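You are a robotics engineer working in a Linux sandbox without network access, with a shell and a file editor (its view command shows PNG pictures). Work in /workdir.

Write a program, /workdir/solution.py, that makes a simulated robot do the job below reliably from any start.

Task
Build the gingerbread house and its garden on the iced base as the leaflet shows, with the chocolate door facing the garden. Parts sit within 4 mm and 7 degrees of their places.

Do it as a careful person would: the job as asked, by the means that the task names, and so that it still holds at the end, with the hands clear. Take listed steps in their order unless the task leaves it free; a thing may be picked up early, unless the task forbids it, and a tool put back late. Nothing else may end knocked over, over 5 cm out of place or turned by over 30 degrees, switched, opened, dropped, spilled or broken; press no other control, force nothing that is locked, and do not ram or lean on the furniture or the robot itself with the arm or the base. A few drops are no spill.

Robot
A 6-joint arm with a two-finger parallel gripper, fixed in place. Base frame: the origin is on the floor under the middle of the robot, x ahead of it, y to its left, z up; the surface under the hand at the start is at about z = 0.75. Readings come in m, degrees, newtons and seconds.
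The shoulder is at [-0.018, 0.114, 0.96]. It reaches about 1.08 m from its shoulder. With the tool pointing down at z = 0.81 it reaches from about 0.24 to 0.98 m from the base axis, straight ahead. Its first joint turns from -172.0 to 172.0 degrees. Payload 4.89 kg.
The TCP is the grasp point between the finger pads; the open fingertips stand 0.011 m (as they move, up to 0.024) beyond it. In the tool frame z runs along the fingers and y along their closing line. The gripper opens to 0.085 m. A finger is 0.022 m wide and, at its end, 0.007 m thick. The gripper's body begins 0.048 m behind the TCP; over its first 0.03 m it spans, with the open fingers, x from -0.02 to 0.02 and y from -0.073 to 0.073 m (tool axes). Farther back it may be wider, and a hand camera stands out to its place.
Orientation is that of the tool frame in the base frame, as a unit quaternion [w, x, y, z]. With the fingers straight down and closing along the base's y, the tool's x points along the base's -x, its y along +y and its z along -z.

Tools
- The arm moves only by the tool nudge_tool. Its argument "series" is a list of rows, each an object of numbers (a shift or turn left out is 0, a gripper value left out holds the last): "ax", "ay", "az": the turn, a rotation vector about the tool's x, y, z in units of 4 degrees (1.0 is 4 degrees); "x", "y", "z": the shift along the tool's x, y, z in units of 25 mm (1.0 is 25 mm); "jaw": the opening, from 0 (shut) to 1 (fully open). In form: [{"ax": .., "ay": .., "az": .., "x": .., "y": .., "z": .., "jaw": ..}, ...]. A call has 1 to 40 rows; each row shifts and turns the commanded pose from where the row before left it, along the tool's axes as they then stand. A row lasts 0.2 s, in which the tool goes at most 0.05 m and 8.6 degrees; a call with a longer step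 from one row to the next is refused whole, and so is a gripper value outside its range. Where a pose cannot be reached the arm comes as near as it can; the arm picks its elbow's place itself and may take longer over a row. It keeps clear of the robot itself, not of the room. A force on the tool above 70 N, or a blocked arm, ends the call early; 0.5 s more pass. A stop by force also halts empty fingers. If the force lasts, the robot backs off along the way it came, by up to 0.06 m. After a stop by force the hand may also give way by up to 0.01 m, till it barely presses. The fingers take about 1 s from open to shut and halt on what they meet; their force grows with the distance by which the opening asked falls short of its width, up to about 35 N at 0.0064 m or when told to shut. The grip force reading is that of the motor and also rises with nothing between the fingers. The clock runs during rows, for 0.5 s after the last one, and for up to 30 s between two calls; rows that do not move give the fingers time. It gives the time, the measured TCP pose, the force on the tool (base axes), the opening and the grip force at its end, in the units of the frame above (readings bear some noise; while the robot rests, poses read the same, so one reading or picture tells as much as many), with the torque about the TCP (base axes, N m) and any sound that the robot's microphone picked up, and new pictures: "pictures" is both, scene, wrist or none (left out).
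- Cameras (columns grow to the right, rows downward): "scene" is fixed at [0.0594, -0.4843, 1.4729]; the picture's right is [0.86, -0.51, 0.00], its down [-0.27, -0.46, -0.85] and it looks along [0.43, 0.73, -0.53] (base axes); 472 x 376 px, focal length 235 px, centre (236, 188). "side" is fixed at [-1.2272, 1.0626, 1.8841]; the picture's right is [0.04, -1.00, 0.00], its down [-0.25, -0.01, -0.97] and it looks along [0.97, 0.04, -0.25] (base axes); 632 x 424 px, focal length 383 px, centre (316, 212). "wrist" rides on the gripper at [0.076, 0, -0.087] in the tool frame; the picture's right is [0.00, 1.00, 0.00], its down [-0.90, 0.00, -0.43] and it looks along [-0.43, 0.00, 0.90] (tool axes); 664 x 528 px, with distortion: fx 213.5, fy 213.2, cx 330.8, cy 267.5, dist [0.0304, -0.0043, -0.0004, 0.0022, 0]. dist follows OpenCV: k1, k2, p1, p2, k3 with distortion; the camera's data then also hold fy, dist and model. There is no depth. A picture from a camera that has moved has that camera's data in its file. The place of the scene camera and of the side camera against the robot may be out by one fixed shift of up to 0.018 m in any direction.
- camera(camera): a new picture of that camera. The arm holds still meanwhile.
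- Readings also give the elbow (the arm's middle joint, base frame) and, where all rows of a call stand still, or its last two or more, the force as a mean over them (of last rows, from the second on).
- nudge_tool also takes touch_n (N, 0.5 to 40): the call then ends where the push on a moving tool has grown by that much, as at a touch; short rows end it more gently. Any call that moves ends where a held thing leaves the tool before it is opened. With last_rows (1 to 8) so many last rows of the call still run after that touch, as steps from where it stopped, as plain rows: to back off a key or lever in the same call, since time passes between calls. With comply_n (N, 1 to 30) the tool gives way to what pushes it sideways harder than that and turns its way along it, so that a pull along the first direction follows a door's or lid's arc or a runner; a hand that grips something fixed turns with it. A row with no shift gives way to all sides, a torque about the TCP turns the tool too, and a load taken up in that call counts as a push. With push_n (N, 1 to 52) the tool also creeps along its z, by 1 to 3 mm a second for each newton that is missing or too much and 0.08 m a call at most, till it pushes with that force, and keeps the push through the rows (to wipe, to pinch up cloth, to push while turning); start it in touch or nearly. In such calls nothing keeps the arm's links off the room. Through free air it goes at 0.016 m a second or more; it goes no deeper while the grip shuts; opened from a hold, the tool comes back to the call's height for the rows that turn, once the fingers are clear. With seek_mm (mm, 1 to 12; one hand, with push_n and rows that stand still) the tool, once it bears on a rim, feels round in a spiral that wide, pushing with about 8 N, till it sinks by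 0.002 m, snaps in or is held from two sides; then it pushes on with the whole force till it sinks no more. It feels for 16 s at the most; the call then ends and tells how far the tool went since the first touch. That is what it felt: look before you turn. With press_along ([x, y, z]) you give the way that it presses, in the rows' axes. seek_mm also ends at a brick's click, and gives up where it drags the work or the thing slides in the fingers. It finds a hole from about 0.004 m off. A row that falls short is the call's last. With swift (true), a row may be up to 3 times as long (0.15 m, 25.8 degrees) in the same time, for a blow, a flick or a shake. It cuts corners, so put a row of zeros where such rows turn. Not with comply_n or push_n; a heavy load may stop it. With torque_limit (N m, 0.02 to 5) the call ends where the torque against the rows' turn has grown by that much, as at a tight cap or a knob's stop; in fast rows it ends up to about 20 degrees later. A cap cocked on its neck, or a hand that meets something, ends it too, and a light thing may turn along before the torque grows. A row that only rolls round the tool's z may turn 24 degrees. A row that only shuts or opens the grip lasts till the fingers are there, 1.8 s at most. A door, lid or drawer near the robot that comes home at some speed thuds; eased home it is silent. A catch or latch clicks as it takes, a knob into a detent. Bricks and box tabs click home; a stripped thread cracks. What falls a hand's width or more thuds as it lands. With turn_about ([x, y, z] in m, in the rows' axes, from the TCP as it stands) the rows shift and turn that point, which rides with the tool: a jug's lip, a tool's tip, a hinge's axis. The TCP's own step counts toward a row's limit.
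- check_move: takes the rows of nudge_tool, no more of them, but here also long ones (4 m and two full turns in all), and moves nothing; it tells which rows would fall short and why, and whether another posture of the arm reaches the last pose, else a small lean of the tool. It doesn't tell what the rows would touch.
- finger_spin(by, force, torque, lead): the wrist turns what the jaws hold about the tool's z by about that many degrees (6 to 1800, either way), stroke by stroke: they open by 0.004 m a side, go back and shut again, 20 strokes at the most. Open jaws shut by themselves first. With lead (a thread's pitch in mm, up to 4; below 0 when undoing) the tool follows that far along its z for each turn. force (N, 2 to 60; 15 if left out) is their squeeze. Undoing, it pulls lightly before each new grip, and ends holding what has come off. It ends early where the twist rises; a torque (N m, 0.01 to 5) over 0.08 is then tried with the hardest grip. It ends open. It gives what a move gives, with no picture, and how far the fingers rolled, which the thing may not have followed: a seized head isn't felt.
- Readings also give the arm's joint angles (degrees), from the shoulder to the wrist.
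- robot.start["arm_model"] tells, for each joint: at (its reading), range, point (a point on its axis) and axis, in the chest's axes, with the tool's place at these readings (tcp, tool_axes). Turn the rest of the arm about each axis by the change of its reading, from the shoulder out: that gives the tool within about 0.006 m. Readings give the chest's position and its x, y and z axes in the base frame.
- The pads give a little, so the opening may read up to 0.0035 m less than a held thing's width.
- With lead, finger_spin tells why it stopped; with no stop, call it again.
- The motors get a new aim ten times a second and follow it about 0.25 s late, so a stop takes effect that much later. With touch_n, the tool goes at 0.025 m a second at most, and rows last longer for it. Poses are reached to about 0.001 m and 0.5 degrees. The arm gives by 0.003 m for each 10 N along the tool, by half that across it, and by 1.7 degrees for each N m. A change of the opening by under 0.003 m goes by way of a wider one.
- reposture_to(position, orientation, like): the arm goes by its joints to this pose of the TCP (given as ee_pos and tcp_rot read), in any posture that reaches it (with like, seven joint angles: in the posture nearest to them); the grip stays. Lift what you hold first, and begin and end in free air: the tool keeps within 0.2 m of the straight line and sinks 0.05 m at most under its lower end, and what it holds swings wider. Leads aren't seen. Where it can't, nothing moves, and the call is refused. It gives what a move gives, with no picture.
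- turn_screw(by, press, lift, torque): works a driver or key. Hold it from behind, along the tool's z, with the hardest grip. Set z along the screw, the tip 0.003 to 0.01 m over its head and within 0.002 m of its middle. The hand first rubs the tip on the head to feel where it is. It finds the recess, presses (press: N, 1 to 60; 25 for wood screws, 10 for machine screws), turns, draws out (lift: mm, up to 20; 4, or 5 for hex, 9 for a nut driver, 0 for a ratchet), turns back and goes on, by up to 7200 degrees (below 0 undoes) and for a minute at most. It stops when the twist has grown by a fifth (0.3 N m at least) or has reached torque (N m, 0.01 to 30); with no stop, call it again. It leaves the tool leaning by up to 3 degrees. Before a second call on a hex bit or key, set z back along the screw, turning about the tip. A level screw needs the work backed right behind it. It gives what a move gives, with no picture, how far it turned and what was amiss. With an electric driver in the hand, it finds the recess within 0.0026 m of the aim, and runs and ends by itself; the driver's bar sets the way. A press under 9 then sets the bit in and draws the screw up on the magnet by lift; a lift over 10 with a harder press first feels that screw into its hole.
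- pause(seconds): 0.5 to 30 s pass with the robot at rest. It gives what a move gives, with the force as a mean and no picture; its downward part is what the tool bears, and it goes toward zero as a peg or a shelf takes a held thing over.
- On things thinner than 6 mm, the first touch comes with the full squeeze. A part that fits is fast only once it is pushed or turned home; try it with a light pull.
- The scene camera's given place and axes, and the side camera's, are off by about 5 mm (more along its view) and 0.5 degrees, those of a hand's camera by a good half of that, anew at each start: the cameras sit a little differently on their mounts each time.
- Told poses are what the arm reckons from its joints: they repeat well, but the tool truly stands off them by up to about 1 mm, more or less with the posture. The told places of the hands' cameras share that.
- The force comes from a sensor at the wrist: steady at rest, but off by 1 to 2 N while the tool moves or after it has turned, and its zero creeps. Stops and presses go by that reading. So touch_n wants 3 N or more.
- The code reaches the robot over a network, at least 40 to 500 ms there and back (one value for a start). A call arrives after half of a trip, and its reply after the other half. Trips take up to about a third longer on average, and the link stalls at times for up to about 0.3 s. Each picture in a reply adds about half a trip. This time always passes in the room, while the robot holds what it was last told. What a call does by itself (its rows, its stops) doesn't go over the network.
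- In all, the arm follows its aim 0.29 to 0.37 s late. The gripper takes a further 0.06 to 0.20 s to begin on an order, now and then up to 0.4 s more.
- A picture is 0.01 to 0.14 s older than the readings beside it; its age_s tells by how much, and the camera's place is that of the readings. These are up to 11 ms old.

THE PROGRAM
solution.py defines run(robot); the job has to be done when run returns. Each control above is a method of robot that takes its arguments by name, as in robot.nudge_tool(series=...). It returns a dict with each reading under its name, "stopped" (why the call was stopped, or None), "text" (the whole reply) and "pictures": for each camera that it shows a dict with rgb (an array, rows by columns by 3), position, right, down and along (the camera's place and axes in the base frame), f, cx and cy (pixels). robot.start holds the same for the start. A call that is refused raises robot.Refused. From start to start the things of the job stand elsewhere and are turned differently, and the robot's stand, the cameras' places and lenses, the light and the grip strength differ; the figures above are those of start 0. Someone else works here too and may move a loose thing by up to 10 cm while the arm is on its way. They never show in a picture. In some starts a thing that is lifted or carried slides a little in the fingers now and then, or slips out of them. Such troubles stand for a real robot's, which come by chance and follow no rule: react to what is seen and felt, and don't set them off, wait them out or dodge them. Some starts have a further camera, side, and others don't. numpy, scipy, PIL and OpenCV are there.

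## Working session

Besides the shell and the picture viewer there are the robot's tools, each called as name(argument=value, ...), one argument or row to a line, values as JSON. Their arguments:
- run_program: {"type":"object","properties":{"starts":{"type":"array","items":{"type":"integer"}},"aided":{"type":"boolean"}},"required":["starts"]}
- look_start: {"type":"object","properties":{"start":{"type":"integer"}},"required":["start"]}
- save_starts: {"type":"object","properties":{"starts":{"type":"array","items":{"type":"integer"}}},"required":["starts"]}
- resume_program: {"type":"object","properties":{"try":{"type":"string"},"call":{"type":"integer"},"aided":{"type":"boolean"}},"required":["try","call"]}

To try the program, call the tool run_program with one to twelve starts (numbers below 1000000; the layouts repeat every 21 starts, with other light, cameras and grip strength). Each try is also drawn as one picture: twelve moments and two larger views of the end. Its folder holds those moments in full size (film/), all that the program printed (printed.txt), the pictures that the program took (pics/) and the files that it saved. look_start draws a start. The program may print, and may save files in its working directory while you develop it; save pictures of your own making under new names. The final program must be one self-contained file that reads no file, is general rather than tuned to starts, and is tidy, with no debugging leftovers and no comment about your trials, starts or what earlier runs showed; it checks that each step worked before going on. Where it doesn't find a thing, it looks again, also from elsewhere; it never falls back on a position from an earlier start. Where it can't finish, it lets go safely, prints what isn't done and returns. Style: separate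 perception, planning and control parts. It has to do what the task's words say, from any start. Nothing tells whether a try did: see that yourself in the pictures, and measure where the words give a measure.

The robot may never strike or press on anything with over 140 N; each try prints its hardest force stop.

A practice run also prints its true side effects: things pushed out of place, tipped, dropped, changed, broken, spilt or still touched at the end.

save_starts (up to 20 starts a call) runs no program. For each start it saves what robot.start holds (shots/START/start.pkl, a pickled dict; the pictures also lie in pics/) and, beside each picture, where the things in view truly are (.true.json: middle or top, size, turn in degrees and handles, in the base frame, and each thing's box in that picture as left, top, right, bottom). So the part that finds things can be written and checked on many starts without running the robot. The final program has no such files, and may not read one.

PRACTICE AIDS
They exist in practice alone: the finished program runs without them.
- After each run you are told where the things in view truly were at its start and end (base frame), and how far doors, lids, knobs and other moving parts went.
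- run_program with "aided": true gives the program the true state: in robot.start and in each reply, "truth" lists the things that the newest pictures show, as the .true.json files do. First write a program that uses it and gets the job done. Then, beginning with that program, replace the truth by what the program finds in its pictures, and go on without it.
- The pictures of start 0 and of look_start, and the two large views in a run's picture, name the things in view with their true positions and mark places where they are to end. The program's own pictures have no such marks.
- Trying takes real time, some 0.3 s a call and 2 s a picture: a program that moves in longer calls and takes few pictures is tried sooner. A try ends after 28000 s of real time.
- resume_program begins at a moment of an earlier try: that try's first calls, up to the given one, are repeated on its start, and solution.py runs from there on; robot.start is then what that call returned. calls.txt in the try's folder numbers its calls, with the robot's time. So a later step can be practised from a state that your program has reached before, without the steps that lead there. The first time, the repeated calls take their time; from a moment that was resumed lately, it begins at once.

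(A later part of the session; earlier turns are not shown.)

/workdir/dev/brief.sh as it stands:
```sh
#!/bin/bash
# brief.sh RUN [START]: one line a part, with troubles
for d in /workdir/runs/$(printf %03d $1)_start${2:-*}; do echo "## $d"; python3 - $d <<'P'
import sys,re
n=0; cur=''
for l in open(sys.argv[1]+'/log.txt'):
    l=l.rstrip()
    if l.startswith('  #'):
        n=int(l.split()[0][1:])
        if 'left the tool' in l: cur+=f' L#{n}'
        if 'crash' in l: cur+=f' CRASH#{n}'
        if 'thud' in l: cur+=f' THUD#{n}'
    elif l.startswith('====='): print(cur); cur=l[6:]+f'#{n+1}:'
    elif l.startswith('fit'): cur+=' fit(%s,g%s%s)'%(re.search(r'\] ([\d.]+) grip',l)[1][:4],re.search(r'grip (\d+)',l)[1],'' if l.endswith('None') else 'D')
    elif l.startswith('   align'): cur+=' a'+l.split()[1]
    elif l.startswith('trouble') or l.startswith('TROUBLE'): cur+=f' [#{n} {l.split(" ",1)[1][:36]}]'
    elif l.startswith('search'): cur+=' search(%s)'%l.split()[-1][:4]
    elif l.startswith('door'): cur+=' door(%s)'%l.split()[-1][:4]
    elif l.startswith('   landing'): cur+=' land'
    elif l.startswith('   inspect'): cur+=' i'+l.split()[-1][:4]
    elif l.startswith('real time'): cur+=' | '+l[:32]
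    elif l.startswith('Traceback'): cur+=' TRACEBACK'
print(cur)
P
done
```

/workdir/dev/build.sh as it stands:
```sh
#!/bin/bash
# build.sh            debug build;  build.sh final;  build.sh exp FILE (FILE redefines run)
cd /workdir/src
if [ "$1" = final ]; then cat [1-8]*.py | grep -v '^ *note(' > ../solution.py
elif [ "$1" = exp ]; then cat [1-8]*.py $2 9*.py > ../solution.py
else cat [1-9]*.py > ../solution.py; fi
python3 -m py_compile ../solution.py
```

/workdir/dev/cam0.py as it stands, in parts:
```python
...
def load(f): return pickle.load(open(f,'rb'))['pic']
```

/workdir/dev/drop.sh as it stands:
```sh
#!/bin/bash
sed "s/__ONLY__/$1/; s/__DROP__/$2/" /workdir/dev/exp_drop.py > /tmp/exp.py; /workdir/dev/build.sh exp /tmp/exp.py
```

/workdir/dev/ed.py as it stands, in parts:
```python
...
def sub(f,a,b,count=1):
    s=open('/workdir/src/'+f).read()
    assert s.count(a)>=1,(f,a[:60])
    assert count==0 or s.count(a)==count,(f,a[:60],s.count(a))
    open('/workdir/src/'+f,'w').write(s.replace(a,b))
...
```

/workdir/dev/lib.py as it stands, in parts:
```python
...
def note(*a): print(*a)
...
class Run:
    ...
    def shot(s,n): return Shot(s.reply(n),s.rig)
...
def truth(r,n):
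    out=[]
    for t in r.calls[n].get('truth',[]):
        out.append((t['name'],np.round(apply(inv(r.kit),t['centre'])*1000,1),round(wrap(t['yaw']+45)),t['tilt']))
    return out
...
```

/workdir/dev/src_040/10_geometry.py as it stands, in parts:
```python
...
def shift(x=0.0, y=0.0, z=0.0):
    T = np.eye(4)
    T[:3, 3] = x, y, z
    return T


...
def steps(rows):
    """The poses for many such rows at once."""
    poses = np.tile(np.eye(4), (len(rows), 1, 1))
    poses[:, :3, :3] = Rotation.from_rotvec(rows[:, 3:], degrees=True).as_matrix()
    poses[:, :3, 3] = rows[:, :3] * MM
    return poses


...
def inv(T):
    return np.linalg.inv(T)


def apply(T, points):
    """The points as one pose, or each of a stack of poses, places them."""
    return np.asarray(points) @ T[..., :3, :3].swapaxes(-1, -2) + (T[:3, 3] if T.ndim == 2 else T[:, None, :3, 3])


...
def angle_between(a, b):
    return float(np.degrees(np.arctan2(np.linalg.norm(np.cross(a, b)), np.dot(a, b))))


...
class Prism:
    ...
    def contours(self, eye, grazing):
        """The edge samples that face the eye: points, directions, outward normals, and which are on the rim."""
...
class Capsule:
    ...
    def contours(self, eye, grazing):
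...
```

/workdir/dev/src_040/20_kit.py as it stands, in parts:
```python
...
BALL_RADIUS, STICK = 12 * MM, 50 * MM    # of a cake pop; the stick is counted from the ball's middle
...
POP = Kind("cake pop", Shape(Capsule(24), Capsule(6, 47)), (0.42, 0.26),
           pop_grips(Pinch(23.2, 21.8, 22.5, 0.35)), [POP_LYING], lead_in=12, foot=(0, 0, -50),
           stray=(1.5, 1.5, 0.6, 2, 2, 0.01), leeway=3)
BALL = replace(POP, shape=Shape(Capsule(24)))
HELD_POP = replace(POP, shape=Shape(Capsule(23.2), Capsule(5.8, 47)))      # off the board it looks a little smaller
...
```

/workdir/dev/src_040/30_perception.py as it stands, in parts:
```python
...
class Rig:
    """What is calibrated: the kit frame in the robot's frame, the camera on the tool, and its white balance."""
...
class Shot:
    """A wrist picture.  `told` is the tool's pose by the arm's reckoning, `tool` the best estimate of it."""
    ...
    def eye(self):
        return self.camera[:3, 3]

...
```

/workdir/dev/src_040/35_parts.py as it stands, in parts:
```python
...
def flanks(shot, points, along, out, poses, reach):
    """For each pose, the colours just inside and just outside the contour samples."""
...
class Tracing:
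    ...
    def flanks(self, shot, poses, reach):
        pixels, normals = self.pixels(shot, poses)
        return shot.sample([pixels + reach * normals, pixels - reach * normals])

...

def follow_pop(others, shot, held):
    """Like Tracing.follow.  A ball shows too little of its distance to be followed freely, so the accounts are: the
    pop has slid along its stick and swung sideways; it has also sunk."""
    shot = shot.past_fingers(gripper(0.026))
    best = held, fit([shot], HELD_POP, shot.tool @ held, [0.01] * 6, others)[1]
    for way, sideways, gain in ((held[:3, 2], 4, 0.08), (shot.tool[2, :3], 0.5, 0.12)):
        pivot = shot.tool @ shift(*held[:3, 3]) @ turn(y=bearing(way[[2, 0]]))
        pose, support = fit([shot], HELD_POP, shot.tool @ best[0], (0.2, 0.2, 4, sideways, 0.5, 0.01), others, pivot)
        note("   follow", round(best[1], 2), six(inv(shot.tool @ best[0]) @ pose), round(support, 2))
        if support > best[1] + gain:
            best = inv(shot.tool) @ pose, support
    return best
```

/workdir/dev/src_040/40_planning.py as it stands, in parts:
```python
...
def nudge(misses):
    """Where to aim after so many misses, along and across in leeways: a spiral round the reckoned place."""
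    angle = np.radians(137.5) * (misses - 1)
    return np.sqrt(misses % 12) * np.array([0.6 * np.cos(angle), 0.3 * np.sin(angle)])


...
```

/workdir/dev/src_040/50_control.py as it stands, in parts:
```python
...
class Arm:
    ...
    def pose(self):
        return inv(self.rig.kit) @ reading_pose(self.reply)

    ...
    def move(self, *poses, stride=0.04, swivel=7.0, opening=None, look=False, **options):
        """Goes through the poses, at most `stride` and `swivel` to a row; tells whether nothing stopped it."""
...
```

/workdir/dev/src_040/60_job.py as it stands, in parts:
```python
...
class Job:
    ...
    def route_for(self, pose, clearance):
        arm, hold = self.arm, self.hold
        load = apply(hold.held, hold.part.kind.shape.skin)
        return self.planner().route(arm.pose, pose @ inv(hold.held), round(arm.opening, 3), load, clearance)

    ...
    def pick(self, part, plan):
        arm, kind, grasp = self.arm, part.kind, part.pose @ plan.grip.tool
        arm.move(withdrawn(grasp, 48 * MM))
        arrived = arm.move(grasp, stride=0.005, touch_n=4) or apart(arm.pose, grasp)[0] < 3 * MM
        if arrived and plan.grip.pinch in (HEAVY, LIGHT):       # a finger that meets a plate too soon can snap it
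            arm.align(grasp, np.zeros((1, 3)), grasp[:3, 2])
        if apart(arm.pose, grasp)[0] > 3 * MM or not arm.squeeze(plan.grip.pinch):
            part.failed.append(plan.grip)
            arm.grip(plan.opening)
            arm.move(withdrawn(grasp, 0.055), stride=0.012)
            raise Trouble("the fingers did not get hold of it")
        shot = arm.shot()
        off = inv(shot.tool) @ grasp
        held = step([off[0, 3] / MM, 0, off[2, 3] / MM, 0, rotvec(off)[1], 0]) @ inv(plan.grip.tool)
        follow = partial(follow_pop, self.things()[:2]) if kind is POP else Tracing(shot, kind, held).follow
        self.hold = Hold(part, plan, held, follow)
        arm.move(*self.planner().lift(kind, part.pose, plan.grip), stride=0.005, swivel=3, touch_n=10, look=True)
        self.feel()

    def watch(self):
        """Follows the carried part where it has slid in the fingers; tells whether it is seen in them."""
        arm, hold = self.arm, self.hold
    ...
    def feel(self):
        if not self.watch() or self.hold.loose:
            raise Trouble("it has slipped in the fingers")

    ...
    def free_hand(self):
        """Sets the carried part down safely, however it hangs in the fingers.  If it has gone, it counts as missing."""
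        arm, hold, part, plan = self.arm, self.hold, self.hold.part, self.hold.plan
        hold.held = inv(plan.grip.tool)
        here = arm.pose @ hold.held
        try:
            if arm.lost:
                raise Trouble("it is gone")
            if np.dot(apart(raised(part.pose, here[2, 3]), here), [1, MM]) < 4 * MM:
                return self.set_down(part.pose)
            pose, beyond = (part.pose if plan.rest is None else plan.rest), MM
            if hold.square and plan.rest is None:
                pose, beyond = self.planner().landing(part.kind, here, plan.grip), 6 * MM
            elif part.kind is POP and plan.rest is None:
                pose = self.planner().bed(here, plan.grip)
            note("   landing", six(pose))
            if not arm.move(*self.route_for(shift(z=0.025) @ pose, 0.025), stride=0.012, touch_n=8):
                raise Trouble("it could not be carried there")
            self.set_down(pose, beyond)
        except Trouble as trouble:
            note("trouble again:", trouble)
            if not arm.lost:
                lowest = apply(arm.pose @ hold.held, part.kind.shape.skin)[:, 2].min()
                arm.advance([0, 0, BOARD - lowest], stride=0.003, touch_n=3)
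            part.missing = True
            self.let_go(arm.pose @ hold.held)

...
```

```bash
cd /workdir/dev && python3 - <<'EOF'
from ed import *
sub('35_parts.py','''def follow_pop(others, shot, held):
''','''def true_up_pop(shot, held):
    """A lifted pop's pose in the tool frame, set by where its stick ends; closing fingers roll the ball a little."""
    points, along, out, _ = HELD_POP.shape.contours(apply(inv(shot.tool @ held), shot.eye))
    tip, ball = out[:, 2] < -0.4, shift(*held[:3, 3])
    tip &= points[:, 2] < -BALL_RADIUS
    rolled = ball @ steps(np.outer(np.arange(-2, 6, 0.1), np.eye(6)[4])) @ inv(ball) @ held
    inner, outer = flanks(shot, points[tip], along[tip], out[tip], shot.tool @ rolled, 1)
    rise = gaussian_filter1d((inner - outer).mean((1, 2)), 3)
    note("   roll", rise.argmax() / 10 - 2, rise.max())
    return rolled[rise.argmax()] if rise.max() > 15 else held


def follow_pop(others, shot, held):
''')
sub('35_parts.py','''    tip, ball = out[:, 2] < -0.4, shift(*held[:3, 3])
    tip &= points[:, 2] < -BALL_RADIUS
''','''    tip, ball = (out[:, 2] < -0.4) & (points[:, 2] < -STICK / 2), shift(*held[:3, 3])
''')
sub('60_job.py','''stride=0.005, swivel=3, touch_n=10, look=True)
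        self.feel()
''','''stride=0.005, swivel=3, touch_n=10, look=True)
        self.feel()
        if kind is POP and plan.rest is None and part.pose[2, 2] < 0.7:
            self.hold.held = true_up_pop(arm.shot(), self.hold.held)
''')
sub('40_planning.py','''np.array([0.6 * np.cos(angle), 0.3 * np.sin(angle)])''','''np.array([-0.6 * np.cos(angle), 0.3 * np.sin(angle)])''')
sub('20_kit.py','stray=(1.5, 1.5, 0.6, 2, 2, 0.01), leeway=3)','stray=(1.5, 1.5, 0.6, 2, 2, 0.01), leeway=2.5)')
EOF
cat > /tmp/t.py <<'EOF'
from lib import *
import lib
out=pickle.load(open('/tmp/popshots.pkl','rb'))
for d,n,grip,miss,shots,rig,parts in [o for o in out if o[3]]:
    p,rep,held=shots[1]; sh=Shot(rep,Rig(**rig)); h=true_up_pop(sh,held)
    print(apply(inv(held)@h,[0,0,-0.05])*1000)
r=Run(40,224); 
for n in (397,398): print(r.calls[n]['text'])
print(r.calls[398]['args']['series'][20:30])
EOF
python3 - < /tmp/t.py | cut -c1-1500
```

```text
   roll 3.2 42.38179
[  2.62  -0.18 -49.93]
   roll 3.8 53.93191
[  3.09  -0.20 -49.90]
   roll 2.3 28.31768
[  1.87  -0.13 -49.96]
   roll 3.9000000000000004 35.36943
[  3.16  -0.20 -49.90]
   roll 3.0 41.557323
[  2.42  -0.16 -49.94]
   roll 4.6 28.229036
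[  3.72  -0.23 -49.86]
   roll 3.7 64.175804
[  3.02   0.20 -49.91]
   roll 4.4 102.339134
[  3.53   0.22 -49.87]
time: 825.0
ee_pos: [0.4577, 0.3015, 0.8382]
tcp_rot: [0.272, -0.256, 0.884, 0.281]
wrist_force: [-0.4, 0.0, -0.5]
mean force: [-0.35, 0.09, -0.3]
wrist_torque: [0.02, -0.04, -0.05]
width: 0.022
gripper_force: 0.0
joint angles: [2.4, 24.2, 0.0, 147.1, 198.9, 51.7, -20.1]
elbow: [0.234, 0.0141, 1.3479]
joints allow a turn about the tool's z of: [190.0, -150.0]
chest position: [0.0001, -0.0, 0.96]
chest axes: [[1.0, 0.0, 0.0], [0.0, 1.0, 0.0], [0.0, 0.0, 1.0]]
time: 834.4
ee_pos: [0.3506, 0.3501, 0.8515]
tcp_rot: [-0.037, -0.624, 0.779, -0.045]
wrist_force: [5.9, -3.6, -3.8]
wrist_torque: [0.41, 0.75, -0.1]
width: 0.022
gripper_force: 0.1
joint angles: [36.1, 11.1, 0.0, 124.1, 131.2, 95.3, -41.1]
elbow: [0.1221, 0.054, 1.377]
joints allow a turn about the tool's z of: [210.0, -130.0]
chest position: [0.0002, -0.0002, 0.96]
chest axes: [[1.0, 0.0, -0.0001], [0.0, 1.0, 0.0002], [0.0001, -0.0002, 1.0]]
stopped in row 26: the force on the tool changed by as much as was asked; the commanded pose now lies on the row's line, as far along as the tool got
[{'x': 0.000643594266871439, 'y': 0.21929381069945575, 'z': 0.0472750759475149, 'ax': 0.1725073361487803, 'ay': 0.6134954961767879, 'az': -0.6245525085343486}, {'x': -0.010801861424298842, 'y': 0.2195751924178002, 'z': 0.04819654650066951, 'ax': 0.17969193537150768, 'ay': 0.6113222052969849, 'az': -0.6384485644820375}, {'x': -0.02263909300400435, 'y': 0.21941478048421614, 'z': 0.04835495940636925, 'ax': 0.18728722987009477, 'ay': 0.6091638773293274, 'az': -0.6515447789606732}, {'x': -0.03478851328172272, 'y': 0.21875813721120574, 'z': 0.047714534976184275, 'ax': 0.19526409005830594, 'ay': 0.607071530389529, 'az': -0.6638252245553972},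 {'x': -0.04716307262337294, 'y': 0.2175538193919846, 'z': 0.04624693520667744, 'ax': 0.20359041261221184, 'ay': 0.6050944764279463, 'az': -0.6752769988996957}, {'x': -0.05966897821216621, 'y': 0.21575431963052116, 'z': 0.043931804124097695, 'ax': 0.21223130623828734, 'ay': 0.6032800597558143, 'az': -0.6858902303608816}, {'x': -0.0851934306148916, 'y': 0.21576080447239132, 'z': 0.10768136743803058, 'ax': 0.2211492946097967, 'ay': 0.6016734099824776, 'az': -0.6956580721945478}, {'x': -0.09588408156171346, 'y': 0.21215712912617368, 'z': 0.0834240922294649, 'ax': 0.23030453519225036, 'ay': 0.6003172107164009, 'az': -0.7045766852459917}, {'x': -0.10014756801295821, 'y': 0.11136558677017794, 'z': 0.1957896634524836, 'ax': 0.11836962480748957, 'ay': 0.29979940539159816, 'az': -0.3553970113190124}, {'x': -0.10696497143420913, 'y': 0.11040133711807343, '
```

```bash
cd /workdir/dev && python3 - <<'EOF'
from ed import *
sub('60_job.py','''            if not arm.move(*self.route_for(shift(z=0.025) @ pose, 0.025), stride=0.012, touch_n=8):
''','''            over = shift(z=0.025) @ pose
            if not any(arm.move(*self.route_for(over, 0.025), stride=0.012, touch_n=8) for _ in range(2)):
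''')
EOF
./drop.sh "[9,10]" "[]"
```

```text
(no output)
```

run_program(
  starts=[224,226,217,225],
  aided=true,
)

```text
start 224: the program ran to its end; ended at 150 s after 47 calls; force stops 0; side effects: none; picture: runs/041_start224/film.png
truly, at the start (base frame, m): gingerbread wall middle [0.445, 0.495, 0.794], turned -135.0 degrees; door gable middle [0.377, 0.563, 0.808], turned -135.0 degrees; roof panel middle [0.318, 0.389, 0.772], turned 135.0 degrees; biscuit tree middle [0.7, 0.24, 0.799], turned -135.0 degrees; biscuit fence middle [0.767, 0.173, 0.78], turned -135.0 degrees; cake pop middle [0.387, 0.237, 0.766], turned -148.0 degrees; gingerbread wall middle [0.414, 0.527, 0.794], turned -135.0 degrees; plain gable middle [0.343, 0.598, 0.808], turned -135.0 degrees; roof panel middle [0.23, 0.477, 0.772], turned 135.0 degrees; biscuit tree middle [0.732, 0.209, 0.799], turned -135.0 degrees; biscuit fence middle [0.799, 0.141, 0.78], turned -135.0 degrees; cake pop middle [0.541, 0.116, 0.766], turned -150.0 degrees; candy stick middle [0.619, 0.06, 0.77], turned 45.0 degrees; iced base middle [0.534, 0.329, 0.767], turned -45.0 degrees; grey pastry board middle [0.52, 0.315, 0.761], turned -45.0 degrees; gingerbread leaflet middle [0.7, 0.537, 0.883], turned -45.0 degrees
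truly, at the end (base frame, m): gingerbread wall middle [0.445, 0.495, 0.794], turned -135.0 degrees; door gable middle [0.377, 0.563, 0.808], turned -135.0 degrees; roof panel middle [0.318, 0.389, 0.772], turned 135.0 degrees; biscuit tree middle [0.7, 0.24, 0.799], turned -135.0 degrees; biscuit fence middle [0.767, 0.173, 0.78], turned -135.0 degrees; cake pop middle [0.518, 0.262, 0.796], turned 126.0 degrees; gingerbread wall middle [0.414, 0.527, 0.794], turned -135.0 degrees; plain gable middle [0.343, 0.598, 0.808], turned -135.0 degrees; roof panel middle [0.23, 0.477, 0.772], turned 135.0 degrees; biscuit tree middle [0.732, 0.209, 0.799], turned -135.0 degrees; biscuit fence middle [0.799, 0.141, 0.78], turned -135.0 degrees; cake pop middle [0.468, 0.313, 0.796], turned 125.0 degrees; candy stick middle [0.619, 0.06, 0.77], turned 45.0 degrees; iced base middle [0.534, 0.329, 0.767], turned -45.0 degrees; grey pastry board middle [0.52, 0.315, 0.761], turned -45.0 degrees; gingerbread leaflet middle [0.7, 0.537, 0.883], turned -45.0 degrees

start 226: the program ran to its end; ended at 233 s after 78 calls; force stops 0; side effects: none; picture: runs/041_start226/film.png
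truly, at the start (base frame, m): gingerbread wall middle [0.516, 0.495, 0.794], turned -135.0 degrees; door gable middle [0.448, 0.563, 0.808], turned -135.0 degrees; roof panel middle [0.389, 0.389, 0.772], turned 135.0 degrees; biscuit tree middle [0.771, 0.24, 0.799], turned -135.0 degrees; biscuit fence middle [0.838, 0.173, 0.78], turned -135.0 degrees; cake pop middle [0.67, 0.181, 0.766], turned 6.0 degrees; gingerbread wall middle [0.484, 0.527, 0.794], turned -135.0 degrees; plain gable middle [0.414, 0.598, 0.808], turned -135.0 degrees; roof panel middle [0.301, 0.477, 0.772], turned 135.0 degrees; biscuit tree middle [0.803, 0.209, 0.799], turned -135.0 degrees; biscuit fence middle [0.87, 0.141, 0.78], turned -135.0 degrees; cake pop middle [0.563, 0.125, 0.765], turned 79.0 degrees; candy stick middle [0.689, 0.06, 0.77], turned 45.0 degrees; grey pastry board middle [0.59, 0.315, 0.761], turned -45.0 degrees; iced base middle [0.605, 0.329, 0.767], turned -45.0 degrees
truly, at the end (base frame, m): gingerbread wall middle [0.516, 0.495, 0.794], turned -135.0 degrees; door gable middle [0.448, 0.563, 0.808], turned -135.0 degrees; roof panel middle [0.389, 0.389, 0.772], turned 135.0 degrees; biscuit tree middle [0.771, 0.24, 0.799], turned -135.0 degrees; biscuit fence middle [0.838, 0.173, 0.78], turned -135.0 degrees; cake pop middle [0.538, 0.314, 0.796], turned 119.0 degrees; gingerbread wall middle [0.484, 0.527, 0.794], turned -135.0 degrees; plain gable middle [0.414, 0.598, 0.808], turned -135.0 degrees; roof panel middle [0.301, 0.477, 0.772], turned 135.0 degrees; biscuit tree middle [0.803, 0.209, 0.799], turned -135.0 degrees; biscuit fence middle [0.87, 0.141, 0.78], turned -135.0 degrees; cake pop middle [0.589, 0.263, 0.796], turned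 57.0 degrees; candy stick middle [0.689, 0.06, 0.77], turned 45.0 degrees; iced base middle [0.605, 0.329, 0.767], turned -45.0 degrees; grey pastry board middle [0.59, 0.315, 0.761], turned -45.0 degrees; gingerbread leaflet middle [0.802, 0.577, 0.883], turned -48.0 degrees

start 217: the program ran to its end; ended at 254 s after 89 calls; force stops 0; side effects: none; picture: runs/041_start217/film.png
truly, at the start (base frame, m): gingerbread wall middle [0.41, 0.389, 0.794], turned -135.0 degrees; door gable middle [0.342, 0.457, 0.808], turned -135.0 degrees; roof panel middle [0.283, 0.283, 0.772], turned 135.0 degrees; biscuit tree middle [0.665, 0.134, 0.799], turned -135.0 degrees; biscuit fence middle [0.732, 0.067, 0.78], turned -135.0 degrees; cake pop middle [0.645, 0.066, 0.766], turned -153.0 degrees; gingerbread wall middle [0.378, 0.421, 0.794], turned -135.0 degrees; plain gable middle [0.308, 0.491, 0.808], turned -135.0 degrees; roof panel middle [0.194, 0.371, 0.772], turned 135.0 degrees; biscuit tree middle [0.697, 0.103, 0.799], turned -135.0 degrees; biscuit fence middle [0.764, 0.035, 0.78], turned -135.0 degrees; cake pop middle [0.713, 0.188, 0.766], turned -26.0 degrees; candy stick middle [0.583, -0.046, 0.77], turned 45.0 degrees; iced base middle [0.499, 0.223, 0.767], turned -45.0 degrees; grey pastry board middle [0.484, 0.209, 0.761], turned -45.0 degrees
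truly, at the end (base frame, m): gingerbread wall middle [0.41, 0.389, 0.794], turned -135.0 degrees; door gable middle [0.342, 0.457, 0.808], turned -135.0 degrees; roof panel middle [0.283, 0.283, 0.772], turned 135.0 degrees; biscuit tree middle [0.665, 0.134, 0.799], turned -135.0 degrees; biscuit fence middle [0.732, 0.067, 0.78], turned -135.0 degrees; cake pop middle [0.432, 0.208, 0.796], turned 108.0 degrees; gingerbread wall middle [0.378, 0.421, 0.794], turned -135.0 degrees; plain gable middle [0.308, 0.491, 0.808], turned -135.0 degrees; roof panel middle [0.194, 0.371, 0.772], turned 135.0 degrees; biscuit tree middle [0.697, 0.103, 0.799], turned -135.0 degrees; biscuit fence middle [0.764, 0.035, 0.78], turned -135.0 degrees; cake pop middle [0.483, 0.155, 0.796], turned 173.0 degrees; candy stick middle [0.583, -0.046, 0.77], turned 45.0 degrees; iced base middle [0.499, 0.223, 0.767], turned -45.0 degrees; grey pastry board middle [0.484, 0.209, 0.761], turned -45.0 degrees; gingerbread leaflet middle [0.698, 0.467, 0.883], turned -56.0 degrees

start 225: the program ran to its end; ended at 243 s after 78 calls; force stops 0; side effects: none; picture: runs/041_start225/film.png
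truly, at the start (base frame, m): gingerbread wall middle [0.481, 0.46, 0.794], turned -135.0 degrees; door gable middle [0.413, 0.528, 0.808], turned -135.0 degrees; roof panel middle [0.354, 0.354, 0.772], turned 135.0 degrees; biscuit tree middle [0.735, 0.205, 0.799], turned -135.0 degrees; cake pop middle [0.488, 0.114, 0.761], turned 119.0 degrees; gingerbread wall middle [0.449, 0.491, 0.794], turned -135.0 degrees; plain gable middle [0.378, 0.562, 0.808], turned -135.0 degrees; roof panel middle [0.265, 0.442, 0.772], turned 135.0 degrees; cake pop middle [0.582, 0.085, 0.766], turned -45.0 degrees; candy stick middle [0.654, 0.025, 0.77], turned 45.0 degrees; iced base middle [0.569, 0.293, 0.767], turned -45.0 degrees; grey pastry board middle [0.555, 0.279, 0.761], turned -45.0 degrees; gingerbread leaflet middle [0.782, 0.506, 0.883], turned -52.0 degrees
truly, at the end (base frame, m): gingerbread wall middle [0.481, 0.46, 0.794], turned -135.0 degrees; door gable middle [0.413, 0.528, 0.808], turned -135.0 degrees; roof panel middle [0.354, 0.354, 0.772], turned 135.0 degrees; biscuit tree middle [0.735, 0.205, 0.799], turned -135.0 degrees; biscuit fence middle [0.803, 0.138, 0.78], turned -135.0 degrees; cake pop middle [0.554, 0.228, 0.796], turned -35.0 degrees; gingerbread wall middle [0.449, 0.491, 0.794], turned -135.0 degrees; plain gable middle [0.378, 0.562, 0.808], turned -135.0 degrees; roof panel middle [0.265, 0.442, 0.772], turned 135.0 degrees; biscuit tree middle [0.767, 0.173, 0.799], turned -135.0 degrees; biscuit fence middle [0.834, 0.106, 0.78], turned -135.0 degrees; cake pop middle [0.503, 0.278, 0.796], turned 144.0 degrees; candy stick middle [0.654, 0.025, 0.77], turned 45.0 degrees; iced base middle [0.569, 0.293, 0.767],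 turned -45.0 degrees; grey pastry board middle [0.555, 0.279, 0.761], turned -45.0 degrees; gingerbread leaflet middle [0.782, 0.506, 0.883], turned -52.0 degrees
```

```bash
cd /workdir/dev; ./build.sh; ./brief.sh 41; grep -h "roll\|seated\|inspect" /workdir/runs/041_start*/log.txt | cut -c1-140; cat > /tmp/t.py <<'EOF'
from lib import *
for st in (224,226,217,225):
    r=Run(41,st); last=None
    for n in r.pics:
        c=r.calls[n+1] if n+1 in (r.calls if isinstance(r.calls,dict) else range(len(r.calls))) else None
        if c and c.get('held') is not None:
            sh=r.shot(n); pose=sh.tool@c['held']
            t=[t for t in truth(r,n) if 'pop' in t[0] and np.linalg.norm(t[1]/1000-pose[:3,3])<0.03]
            if t: print(st,n,'believed tilt %.1f'%angle_between(pose[:3,2],[0,0,1]),'true',t[0][3],'centre err',t[0][1]-apply(pose,[0,0,-0.019])*1000)
EOF
python3 - < /tmp/t.py | awk 'NR%2==0' | head -40
```

```text
## /workdir/runs/041_start217
 search(0.94) search(0.97)
cake pop#16: fit(0.98,g139) a0 i0.91
cake pop#33: fit(1.0,g14D) fit(1.0,g129) a5 a2 a4 i0.89 | real time 306.288 cpu 59.003 3.1
## /workdir/runs/041_start224
 search(0.98) search(0.95)
cake pop#14: fit(1.0,g92) a0 i1.0
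cake pop#30: fit(1.0,g129) a1 i1.0 | real time 180.462 cpu 40.011 3.1
## /workdir/runs/041_start225
 search(1.0) search(0.93)
cake pop#14: fit(1.0,g92) a4 i0.98
cake pop#39: fit(1.0,g55D) fit(1.0,g129) a0 i1.0 | real time 272.351 cpu 49.101 3.1
## /workdir/runs/041_start226
 search(0.98) search(0.94)
cake pop#14: fit(1.0,g129) a3 i0.91
cake pop#35: fit(0.86,g134D) fit(1.0,g129) a3 i1.0 | real time 276.521 cpu 54.963 3.1
   roll 0.7 47.493855
   seated [-0.11  0.10  7.26 -0.06 -0.22  0.27] [ 0.09  0.04  7.26  0.09  0.04  7.26] True
   seated [ 0.01  0.16  0.36 -0.08 -0.22  0.27] [ 0.20  0.10  0.36  0.20  0.10  0.36] True
   inspect cake pop [-1.40  0.04  0.13  0.00  0.00 -0.00] 0.918
   roll 0.6 100.85069
   seated [ 0.07 -1.48 12.08  2.03  0.27  0.01] [-0.17  0.29 12.11 -0.17  0.29 12.11] True
   seated [-2.05 -1.89 11.97  1.74 -0.11  0.03] [-1.96 -0.38 12.00 -1.96 -0.38 12.00] True
   seated [ 1.17  0.79  7.87 -0.02 -0.01  0.02] [ 1.17  0.78  7.87  1.17  0.78  7.87] True
   seated [ 1.36  0.54  0.98 -0.25 -0.05  0.01] [ 1.41  0.32  0.98  1.41  0.32  0.98] True
   inspect cake pop [-0.39 -0.53  0.03  0.00  0.00 -0.00] 0.898
   roll 2.1 44.48561
   seated [ 0.34  0.27  7.02 -0.09  0.20 -0.02] [ 0.17  0.19  7.02  0.17  0.19  7.02] True
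   seated [ 0.36  0.64  0.72 -0.18  0.21 -0.03] [ 0.17  0.48  0.72  0.17  0.48  0.72] True
   inspect cake pop [-1.03  0.30  0.09 -0.00  0.00 -0.00] 1.0
   roll 1.4 30.722672
   seated [ 0.49 -0.31  7.41  0.21  0.08 -0.08] [ 0.42 -0.13  7.41  0.42 -0.13  7.41] True
   seated [ 0.80 -0.78  0.86  0.69  0.13 -0.07] [ 0.69 -0.18  0.86  0.69 -0.18  0.86] True
   inspect cake pop [-0.96  0.06  0.08 -0.00  0.00  0.00] 1.0
   roll 1.7 42.017796
   seated [ 0.38  0.66  7.37 -0.12  0.17 -0.19] [ 0.23  0.56  7.38  0.23  0.56  7.38] True
   seated [ 0.22  0.66  0.58 -0.14  0.18 -0.19] [ 0.06  0.54  0.58  0.06  0.54  0.58] True
   inspect cake pop [-1.18  0.08  0.11 -0.00  0.00 -0.00] 0.98
   roll 2.0 44.96159
   seated [ 0.19 -0.14  7.09  0.06 -0.22  0.11] [ 0.38 -0.08  7.09  0.38 -0.08  7.09] True
   seated [ 0.06 -0.26  1.00  0.29 -0.18  0.11] [ 0.22 -0.01  1.00  0.22 -0.01  1.00] True
   inspect cake pop [-1.70 -0.01  0.15  0.00  0.00  0.00] 1.0
   roll 4.0 98.672874
   seated [-0.34 -0.20  7.27 -0.09 -0.20 -0.02] [-0.17 -0.28  7.27 -0.17 -0.28  7.27] True
   seated [-0.53 -0.75  0.73 -0.08 -0.20 -0.02] [-0.36 -0.82  0.73 -0.36 -0.82  0.73] True
   inspect cake pop [-1.67 -0.76  0.16 -0.00  0.00  0.00] 0.918
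   roll 2.7 31.57013
   seated [-0.28 -0.37  7.45  0.08 -0.10 -0.04] [-0.18 -0.30  7.45 -0.18 -0.30  7.45] True
   seated [-0.05 -0.66  0.75  0.15 -0.10 -0.04] [ 0.03 -0.53  0.75  0.03 -0.53  0.75] True
   inspect cake pop [-1.27 -0.22  0.11  0.00  0.00  0.00] 1.0
224 19 believed tilt 81.1 true 80 centre err [ 0.21 -0.29 -0.05]
224 21 believed tilt 47.0 true 46 centre err [ 0.09 -0.37 -0.55]
224 23 believed tilt 0.1 true 2 centre err [-0.05 -0.05 -0.82]
224 34 believed tilt 79.0 true 80 centre err [ 0.04  0.06  0.77]
224 36 believed tilt 65.0 true 65 centre err [ 0.22 -0.08 -0.83]
224 38 believed tilt 25.8 true 25 centre err [-0.18  0.11 -0.79]
224 42 believed tilt 0.2 true 1 centre err [-0.17 -0.74 -1.01]
226 20 believed tilt 82.7 true 81 centre err [-1.19  0.66 -1.07]
226 22 believed tilt 57.0 true 56 centre err [-1.13  0.40 -1.56]
226 24 believed tilt 19.7 true 19 centre err [-0.99  0.60 -1.71]
226 30 believed tilt 0.2 true 1 centre err [-0.80  0.32 -1.77]
226 43 believed tilt 78.8 true 77 centre err [-1.79  0.96 -1.77]
226 45 believed tilt 135.2 true 133 centre err [-1.22  0.62 -2.42]
226 47 believed tilt 91.1 true 88 centre err [ 0.35 -0.73 -2.95]
226 62 believed tilt 79.0 true 81 centre err [-0.59  2.03 -0.24]
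226 64 believed tilt 81.1 true 81 centre err [-0.50  0.65 -1.00]
226 66 believed tilt 52.9 true 53 centre err [-0.41  0.92 -1.25]
226 68 believed tilt 0.1 true 1 centre err [-0.65  0.09 -1.25]
217 20 believed tilt 79.0 true 81 centre err [-0.34 -0.50  1.09]
217 22 believed tilt 70.3 true 71 centre err [-0.28 -1.00  0.41]
217 24 believed tilt 40.3 true 40 centre err [-0.91 -0.57  0.34]
217 26 believed tilt 0.3 true 2 centre err [-0.62 -0.59 -0.14]
217 40 believed tilt 79.0 true 79 centre err [-0.86 -0.52  1.07]
217 42 believed tilt 79.0 true 79 centre err [-0.27 -0.41  1.19]
217 44 believed tilt 79.0 true 79 centre err [-0.49 -0.87  0.61]
217 59 believed tilt 79.0 true 81 centre err [ 0.43  0.83  1.07]
217 61 believed tilt 81.0 true 82 centre err [ 0.07  1.26 -2.31]
217 63 believed tilt 53.3 true 54 centre err [-1.35  2.14 -1.75]
217 65 believed tilt 0.2 true 1 centre err [-1.77  2.06 -1.23]
217 73 believed tilt 2.1 true 2 centre err [-1.78  1.21 -0.42]
217 78 believed tilt 1.8 true 2 centre err [-1.05  1.69 -0.75]
225 21 believed tilt 79.0 true 79 centre err [-0.46  0.03  0.17]
225 23 believed tilt 73.6 true 72 centre err [-0.48  0.12 -0.01]
225 25 believed tilt 49.6 true 48 centre err [ 0.06 -1.04 -0.16]
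225 27 believed tilt 16.4 true 15 centre err [-0.20 -0.56 -0.29]
225 34 believed tilt 0.1 true 1 centre err [ 0.22 -0.51  0.44]
225 47 believed tilt 87.9 true 89 centre err [ 0.86  0.21  0.43]
225 49 believed tilt 79.1 true 80 centre err [-0.20 -0.33  0.20]
225 68 believed tilt 80.8 true 80 centre err [-0.79  0.01  0.05]
225 70 believed tilt 34.8 true 34 centre err [ 0.64 -0.57 -0.52]
```

```bash
cd /workdir/dev && ./drop.sh "[0,1,2,3]" "[[2,3]]"; grep -l "left the tool" /workdir/runs/0{3,4}*_start*/log.txt | wc -l; ./brief.sh 39 | grep -i "L#\|slip\|THUD" | cut -c1-260;  ./brief.sh 35 | grep -i "L#\|slip\|THUD" | cut -c1-260
```

```text
20
wall#15: fit(0.93,g0) a7 a11 [#65 it has slipped in the fingers] land fit(0.96,g0) a0 a3 a5 [#99 it has slipped in the fingers] land fit(0.95,g0) a10 a2 i0.9
wall#138: fit(0.88,g8) a3 a4 [#171 it has slipped in the fingers] land fit(0.95,g0) a0 a10 i0.96
roof panel#296: fit(0.95,g2) a1 i0.95
roof panel#315: fit(1.0,g2) a1 a3 [#337 the hand has met something] land fit(1.0,g2) a0 i0.92
wall#15: fit(0.91,g0) a3 [#50 the fingers did not get hold of it] fit(0.96,g2) a0 a1 i0.91
wall#91: fit(0.92,g8) a0 a1 i0.90
roof panel#329: fit(0.98,g2) a3 i0.98
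roof panel#350: fit(1.0,g2) a6 i0.99
fence#564: fit(0.91,g0) a0 a0 [#594 it has slipped in the fingers] land fit(0.91,g1) a2 [#632 the fingers did not get hold of it] fit(0.90,g0) a1 a0 i0.90
wall#16: fit(0.93,g0) a0 a4 i0.93
wall#42: fit(0.94,g8) a0 a3 i0.93
roof panel#153: fit(0.50,g2) [#153 it is not where it was] search(0.98) fit(0.96,g6) a4 i0.93
roof panel#180: fit(1.0,g2) a0 i0.96
cake pop#272: fit(0.9,g91) a8 a0 [#299 it has slipped in the fingers] land fit(1.0,g92) fit(1.0,g92) a0 a0 [#326 it has slipped in the fingers] land fit(0.96,g92) fit(1.0,g92) a1 i0.98
cake pop#356: fit(0.9,g23D) fit(0.98,g102) L#378 a0 i0.98
fence#393: fit(0.85,g0) a1 a5 [#426 it has slipped in the fingers] land fit(0.92,g0) a0 a2 i0.90
wall#14: fit(0.94,g0) a1 a1 i0.91
wall#56: fit(0.90,g8) a2 a4 [#87 it has slipped in the fingers] land fit(0.91,g0) a0 [#119 the fingers did not get hold of it] fit(0.98,g1) a0 a6 i0.85
roof panel#239: fit(0.94,g2) a3 i0.91
roof panel#260: fit(1.0,g2) a3 i0.92
wall#14: fit(0.95,g0) a1 a6 i0.99
wall#49: fit(0.94,g8) a0 [#72 the fingers did not get hold of it] fit(0.93,g6) a0 a0 i0.86
roof panel#204: fit(0.96,g2) a3 i0.99
roof panel#225: fit(1.0,g2) a1 i0.99
wall#14: fit(0.96,g0) a0 [#37 the fingers did not get hold of it] fit(0.94,g2) a0 [#65 the fingers did not get hold of it] fit(0.92,g1) a10 a8 i0.91
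wall#128: fit(0.97,g8) a3 [#155 the fingers did not get hold of it] fit(0.99,g6) a0 a8 i0.96
roof panel#349: fit(0.93,g2) a4 i0.93
roof panel#371: fit(1.0,g2) a2 i0.96
wall#16: fit(0.96,g0) a0 a5 [#53 it has slipped in the fingers] land fit(0.98,g0) a0 [#84 the fingers did not get hold of it] fit(0.99,g1) a0 a13 [#133 it has slipped in the fingers] land fit(0.93,g1) a1 [#168 the fingers did not get hold of it] fit(0.97,g3) a
wall#248: fit(0.95,g8) a0 [#272 the fingers did not get hold of it] fit(0.97,g6) a0 a0 i0.96
roof panel#401: fit(0.92,g2) a0 i0.95
roof panel#419: fit(1.0,g2) a1 i0.98
cake pop#560: fit(1.0,g78) L#563 a2 i0.95
wall#14: fit(0.94,g0) a3 [#40 the fingers did not get hold of it] fit(0.91,g2) a4 [#69 the fingers did not get hold of it] fit(0.91,g1) a0 a9 i0.92
wall#120: fit(0.96,g8) a3 [#146 the fingers did not get hold of it] fit(0.96,g6) a6 a5 i0.94
roof panel#381: fit(0.96,g2) a4 i0.95
roof panel#403: fit(1.0,g2) a0 i0.98
tree#436: fit(0.72,g0) a5 a2 a0 i0.29 i0.56 search(0.85) fit(0.91,g1D) a0 [#510 the fingers did not get hold of it] fit(1.0,g0D) a3 [#547 the fingers did not get hold of it] fit(0.93,g89D) [#571 the fingers did not get hold of it] fit(0.90,g93D) [#595 the fing
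wall#14: fit(0.95,g0) a6 a3 i0.92
wall#59: fit(0.96,g8) a11 a0 [#94 it has slipped in the fingers] land fit(0.95,g0) a2 a0 i0.93
roof panel#250: fit(0.89,g2) a2 i0.96
roof panel#270: fit(1.0,g2) a6 i0.96
cake pop#391: fit(1.0,g16D) fit(1.0,g92) a7 a1 [#439 it has slipped in the fingers] land fit(1.0,g92) fit(1.0,g92) a1 i0.95
cake pop#468: fit(0.96,g116) L#471 a1 i0.98
wall#15: fit(0.94,g0) a1 [#45 the fingers did not get hold of it] fit(0.94,g2) a0 a0 i0.92
wall#82: fit(0.92,g8) a3 a3 i0.96
roof panel#250: fit(0.98,g2) a6 i0.96
roof panel#274: fit(1.0,g2) a5 i0.96
wall#14: fit(0.94,g0) a3 i0.94
wall#37: fit(0.92,g8) a0 [#70 it has slipped in the fingers] land fit(0.93,g0) a1 i0.95
roof panel#164: fit(0.97,g2) a4 a5 i0.97
roof panel#195: fit(1.0,g2) a3 i0.99
wall#14: fit(0.94,g0) a0 i0.95
wall#43: fit(0.94,g8) a7 i0.98
roof panel#154: fit(0.98,g2) a4 i0.98
roof panel#176: fit(1.0,g2) [#181 the fingers did not get hold of it] fit(0.28,g6) [#183 it is not where it was] search(0.85) fit(1.0,g6) a10 i0.98
cake pop#288: fit(0.96,g18D) fit(1.0,g91) a4 a1 [#341 it has slipped in the fingers] land fit(0.96,g92) fit(1.0,g92) a4 i0.98
wall#14: fit(0.95,g0) a1 i0.92
wall#45: fit(0.95,g8) a6 i0.92
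roof panel#150: fit(0.96,g2) a0 i0.94
roof panel#168: fit(1.0,g2) a0 i0.98
cake pop#255: fit(0.92,g140) L#259 a5 i0.95
wall#15: fit(0.96,g0) a1 i0.93
wall#34: fit(0.96,g8) a7 i0.96
roof panel#131: fit(0.99,g2) a1 i0.98
roof panel#150: fit(1.0,g2) a2 i0.98
cake pop#272: fit(0.92,g109D) L#275 fit(0.96,g92) a3 i0.95
wall#14: fit(0.91,g0) a6 i0.90
wall#39: fit(0.93,g8) a2 i0.86
roof panel#134: fit(0.92,g2) a0 i0.98
roof panel#152: fit(1.0,g2) a5 i0.95
wall#16: fit(0.92,g0) a1 i0.91
wall#40: fit(0.90,g8) a4 i0.94
roof panel#149: fit(0.95,g2) [#159 the fingers did not get hold of it] fit(0.62,g2) fit(0.27,g2) [#162 it is not where it was] search(0.97) fit(0.97,g2) a3 i0.95
roof panel#188: fit(1.0,g2) a5 i0.95
tree#227: fit(0.78,g0) a0 [#249 it has slipped in the fingers] land fit(0.85,g0) fit(0.89,g0) a2 i0.86
wall#15: fit(0.95,g0) a9 i0.91
wall#55: fit(0.96,g8) a5 i0.93
roof panel#155: fit(0.97,g2) a4 i0.96
roof panel#177: fit(1.0,g2) a0 i0.98
cake pop#310: fit(0.96,g66D) L#313 fit(0.98,g129) [#341 it has slipped in the fingers] land fit(1.0,g129) a0 i0.91
fence#389: fit(0.75,g0) a3 [#416 it has slipped in the fingers] land fit(0.92,g0) a4 i0.82
wall#15: fit(0.91,g0) a10 i0.94
wall#53: fit(0.93,g8) a1 [#81 it has slipped in the fingers] land fit(0.94,g0) a5 i0.93
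roof panel#188: fit(0.96,g2) a7 i0.97
roof panel#213: fit(1.0,g2) a3 i0.97
```

run_program(
  starts=[100,102,228,229],
  aided=true,
)

```text
start 100: the program ran to its end; ended at 378 s after 183 calls; force stops 0; side effects: none; picture: runs/042_start100/film.png
truly, at the start (base frame, m): gingerbread wall middle [0.516, 0.495, 0.794], turned -135.0 degrees; door gable middle [0.448, 0.563, 0.808], turned -135.0 degrees; roof panel middle [0.389, 0.389, 0.772], turned 135.0 degrees; biscuit tree middle [0.771, 0.24, 0.799], turned -135.0 degrees; biscuit fence middle [0.838, 0.173, 0.78], turned -135.0 degrees; cake pop middle [0.67, 0.181, 0.766], turned 6.0 degrees; gingerbread wall middle [0.484, 0.527, 0.794], turned -135.0 degrees; plain gable middle [0.414, 0.598, 0.808], turned -135.0 degrees; roof panel middle [0.301, 0.477, 0.772], turned 135.0 degrees; biscuit tree middle [0.803, 0.209, 0.799], turned -135.0 degrees; biscuit fence middle [0.87, 0.141, 0.78], turned -135.0 degrees; cake pop middle [0.563, 0.125, 0.765], turned 79.0 degrees; candy stick middle [0.689, 0.06, 0.77], turned 45.0 degrees; iced base middle [0.605, 0.329, 0.767], turned -45.0 degrees; grey pastry board middle [0.59, 0.315, 0.761], turned -45.0 degrees
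truly, at the end (base frame, m): gingerbread wall middle [0.665, 0.325, 0.802], turned -135.0 degrees; door gable middle [0.688, 0.18, 0.805], turned 132.0 degrees; roof panel middle [0.389, 0.389, 0.772], turned 135.0 degrees; biscuit tree middle [0.771, 0.24, 0.799], turned -135.0 degrees; biscuit fence middle [0.838, 0.173, 0.78], turned -135.0 degrees; cake pop middle [0.668, 0.18, 0.766], turned 11.0 degrees; gingerbread wall middle [0.6, 0.389, 0.802], turned -135.0 degrees; plain gable middle [0.414, 0.598, 0.808], turned -135.0 degrees; roof panel middle [0.301, 0.477, 0.772], turned 135.0 degrees; biscuit tree middle [0.803, 0.209, 0.799], turned -135.0 degrees; biscuit fence middle [0.87, 0.141, 0.78], turned -135.0 degrees; cake pop middle [0.563, 0.125, 0.765], turned 79.0 degrees; candy stick middle [0.689, 0.06, 0.77], turned 45.0 degrees; iced base middle [0.605, 0.329, 0.767], turned -45.0 degrees; grey pastry board middle [0.59, 0.315, 0.761], turned -45.0 degrees; gingerbread leaflet middle [0.802, 0.577, 0.883], turned -48.0 degrees
failed 2 there is no room to grip it

start 102: the program ran to its end; ended at 748 s after 280 calls; force stops 0; side effects: none; picture: runs/042_start102/film.png
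truly, at the start (base frame, m): gingerbread wall middle [0.375, 0.424, 0.794], turned -135.0 degrees; door gable middle [0.307, 0.493, 0.808], turned -135.0 degrees; roof panel middle [0.247, 0.318, 0.772], turned 135.0 degrees; biscuit tree middle [0.629, 0.17, 0.799], turned -135.0 degrees; biscuit fence middle [0.697, 0.103, 0.78], turned -135.0 degrees; cake pop middle [0.42, 0.056, 0.765], turned 131.0 degrees; gingerbread wall middle [0.343, 0.456, 0.794], turned -135.0 degrees; plain gable middle [0.272, 0.527, 0.808], turned -135.0 degrees; roof panel middle [0.159, 0.407, 0.772], turned 135.0 degrees; biscuit tree middle [0.661, 0.138, 0.799], turned -135.0 degrees; biscuit fence middle [0.728, 0.071, 0.78], turned -135.0 degrees; cake pop middle [0.662, 0.213, 0.766], turned -138.0 degrees; candy stick middle [0.548, -0.011, 0.77], turned 45.0 degrees; iced base middle [0.463, 0.258, 0.767], turned -45.0 degrees; grey pastry board middle [0.449, 0.244, 0.761], turned -45.0 degrees; gingerbread leaflet middle [0.663, 0.488, 0.883], turned -46.0 degrees
truly, at the end (base frame, m): gingerbread wall middle [0.522, 0.256, 0.801], turned -135.0 degrees; door gable middle [0.379, 0.355, 0.781], turned -94.0 degrees; roof panel middle [0.247, 0.318, 0.772], turned 135.0 degrees; biscuit tree middle [0.629, 0.17, 0.799], turned -135.0 degrees; biscuit fence middle [0.697, 0.103, 0.78], turned -135.0 degrees; cake pop middle [0.421, 0.055, 0.765], turned 132.0 degrees; gingerbread wall middle [0.461, 0.317, 0.801], turned -135.0 degrees; plain gable middle [0.272, 0.527, 0.808], turned -135.0 degrees; roof panel middle [0.159, 0.407, 0.772], turned 135.0 degrees; biscuit tree middle [0.661, 0.138, 0.799], turned -135.0 degrees; biscuit fence middle [0.728, 0.071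, 0.78], turned -135.0 degrees; cake pop middle [0.662, 0.213, 0.766], turned -138.0 degrees; candy stick middle [0.548, -0.011, 0.77], turned 45.0 degrees; iced base middle [0.463, 0.258, 0.767], turned -45.0 degrees; grey pastry board middle [0.449, 0.244, 0.761], turned -45.0 degrees; gingerbread leaflet middle [0.663, 0.488, 0.883], turned -46.0 degrees
failed 2 it would not go into its place

start 228: the program ran to its end; ended at 680 s after 279 calls; force stops 0; side effects: none; picture: runs/042_start228/film.png
truly, at the start (base frame, m): gingerbread wall middle [0.375, 0.424, 0.794], turned -135.0 degrees; door gable middle [0.307, 0.493, 0.808], turned -135.0 degrees; roof panel middle [0.247, 0.318, 0.772], turned 135.0 degrees; biscuit tree middle [0.629, 0.17, 0.799], turned -135.0 degrees; biscuit fence middle [0.697, 0.103, 0.78], turned -135.0 degrees; cake pop middle [0.42, 0.056, 0.765], turned 131.0 degrees; gingerbread wall middle [0.343, 0.456, 0.794], turned -135.0 degrees; plain gable middle [0.272, 0.527, 0.808], turned -135.0 degrees; roof panel middle [0.159, 0.407, 0.772], turned 135.0 degrees; biscuit tree middle [0.661, 0.138, 0.799], turned -135.0 degrees; biscuit fence middle [0.728, 0.071, 0.78], turned -135.0 degrees; cake pop middle [0.662, 0.213, 0.766], turned -138.0 degrees; candy stick middle [0.548, -0.011, 0.77], turned 45.0 degrees; iced base middle [0.463, 0.258, 0.767], turned -45.0 degrees; grey pastry board middle [0.449, 0.244, 0.761], turned -45.0 degrees
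truly, at the end (base frame, m): gingerbread wall middle [0.522, 0.256, 0.801], turned -135.0 degrees; door gable middle [0.46, 0.255, 0.826], turned -45.0 degrees; roof panel middle [0.247, 0.318, 0.772], turned 135.0 degrees; biscuit tree middle [0.629, 0.17, 0.799], turned -135.0 degrees; biscuit fence middle [0.697, 0.103, 0.78], turned -135.0 degrees; cake pop middle [0.421, 0.054, 0.765], turned 132.0 degrees; gingerbread wall middle [0.461, 0.317, 0.801], turned -135.0 degrees; plain gable middle [0.522, 0.317, 0.826], turned -45.0 degrees; roof panel middle [0.159, 0.407, 0.772], turned 135.0 degrees; biscuit tree middle [0.661, 0.138, 0.799], turned -135.0 degrees; biscuit fence middle [0.728, 0.071, 0.78], turned -135.0 degrees; cake pop middle [0.662, 0.213, 0.766], turned -138.0 degrees; candy stick middle [0.548, -0.011, 0.77], turned 45.0 degrees; iced base middle [0.463, 0.258, 0.767], turned -45.0 degrees; grey pastry board middle [0.449, 0.244, 0.761], turned -45.0 degrees; gingerbread leaflet middle [0.663, 0.488, 0.883], turned -46.0 degrees

start 229: the program ran to its end; ended at 572 s after 233 calls; force stops 0; side effects: none; picture: runs/042_start229/film.png
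truly, at the start (base frame, m): gingerbread wall middle [0.445, 0.424, 0.794], turned -135.0 degrees; door gable middle [0.377, 0.492, 0.808], turned -135.0 degrees; roof panel middle [0.318, 0.318, 0.772], turned 135.0 degrees; biscuit tree middle [0.7, 0.17, 0.799], turned -135.0 degrees; biscuit fence middle [0.767, 0.103, 0.78], turned -135.0 degrees; cake pop middle [0.594, 0.088, 0.766], turned -123.0 degrees; gingerbread wall middle [0.414, 0.456, 0.794], turned -135.0 degrees; plain gable middle [0.343, 0.527, 0.808], turned -135.0 degrees; roof panel middle [0.23, 0.407, 0.772], turned 135.0 degrees; biscuit tree middle [0.732, 0.138, 0.799], turned -135.0 degrees; biscuit fence middle [0.799, 0.071, 0.78], turned -135.0 degrees; cake pop middle [0.537, 0.018, 0.766], turned -174.0 degrees; candy stick middle [0.619, -0.011, 0.77], turned 45.0 degrees; iced base middle [0.534, 0.258, 0.767], turned -45.0 degrees; grey pastry board middle [0.52, 0.244, 0.761], turned -45.0 degrees
truly, at the end (base frame, m): gingerbread wall middle [0.593, 0.256, 0.801], turned -135.0 degrees; door gable middle [0.531, 0.255, 0.826], turned -45.0 degrees; roof panel middle [0.318, 0.318, 0.772], turned 135.0 degrees; biscuit tree middle [0.7, 0.17, 0.799], turned -135.0 degrees; biscuit fence middle [0.767, 0.103, 0.78], turned -135.0 degrees; cake pop middle [0.594, 0.088, 0.766], turned -123.0 degrees; gingerbread wall middle [0.532, 0.317, 0.801], turned -135.0 degrees; plain gable middle [0.593, 0.317, 0.826], turned 135.0 degrees; roof panel middle [0.23, 0.407, 0.772], turned 135.0 degrees; biscuit tree middle [0.732, 0.138, 0.799], turned -135.0 degrees; biscuit fence middle [0.799, 0.071, 0.78], turned -135.0 degrees; cake pop middle [0.537, 0.018, 0.766], turned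 -174.0 degrees; candy stick middle [0.619, -0.011, 0.77], turned 45.0 degrees; iced base middle [0.534, 0.258, 0.767], turned -45.0 degrees; grey pastry board middle [0.52, 0.244, 0.761], turned -45.0 degrees; gingerbread leaflet middle [0.741, 0.473, 0.883], turned -37.0 degrees
```

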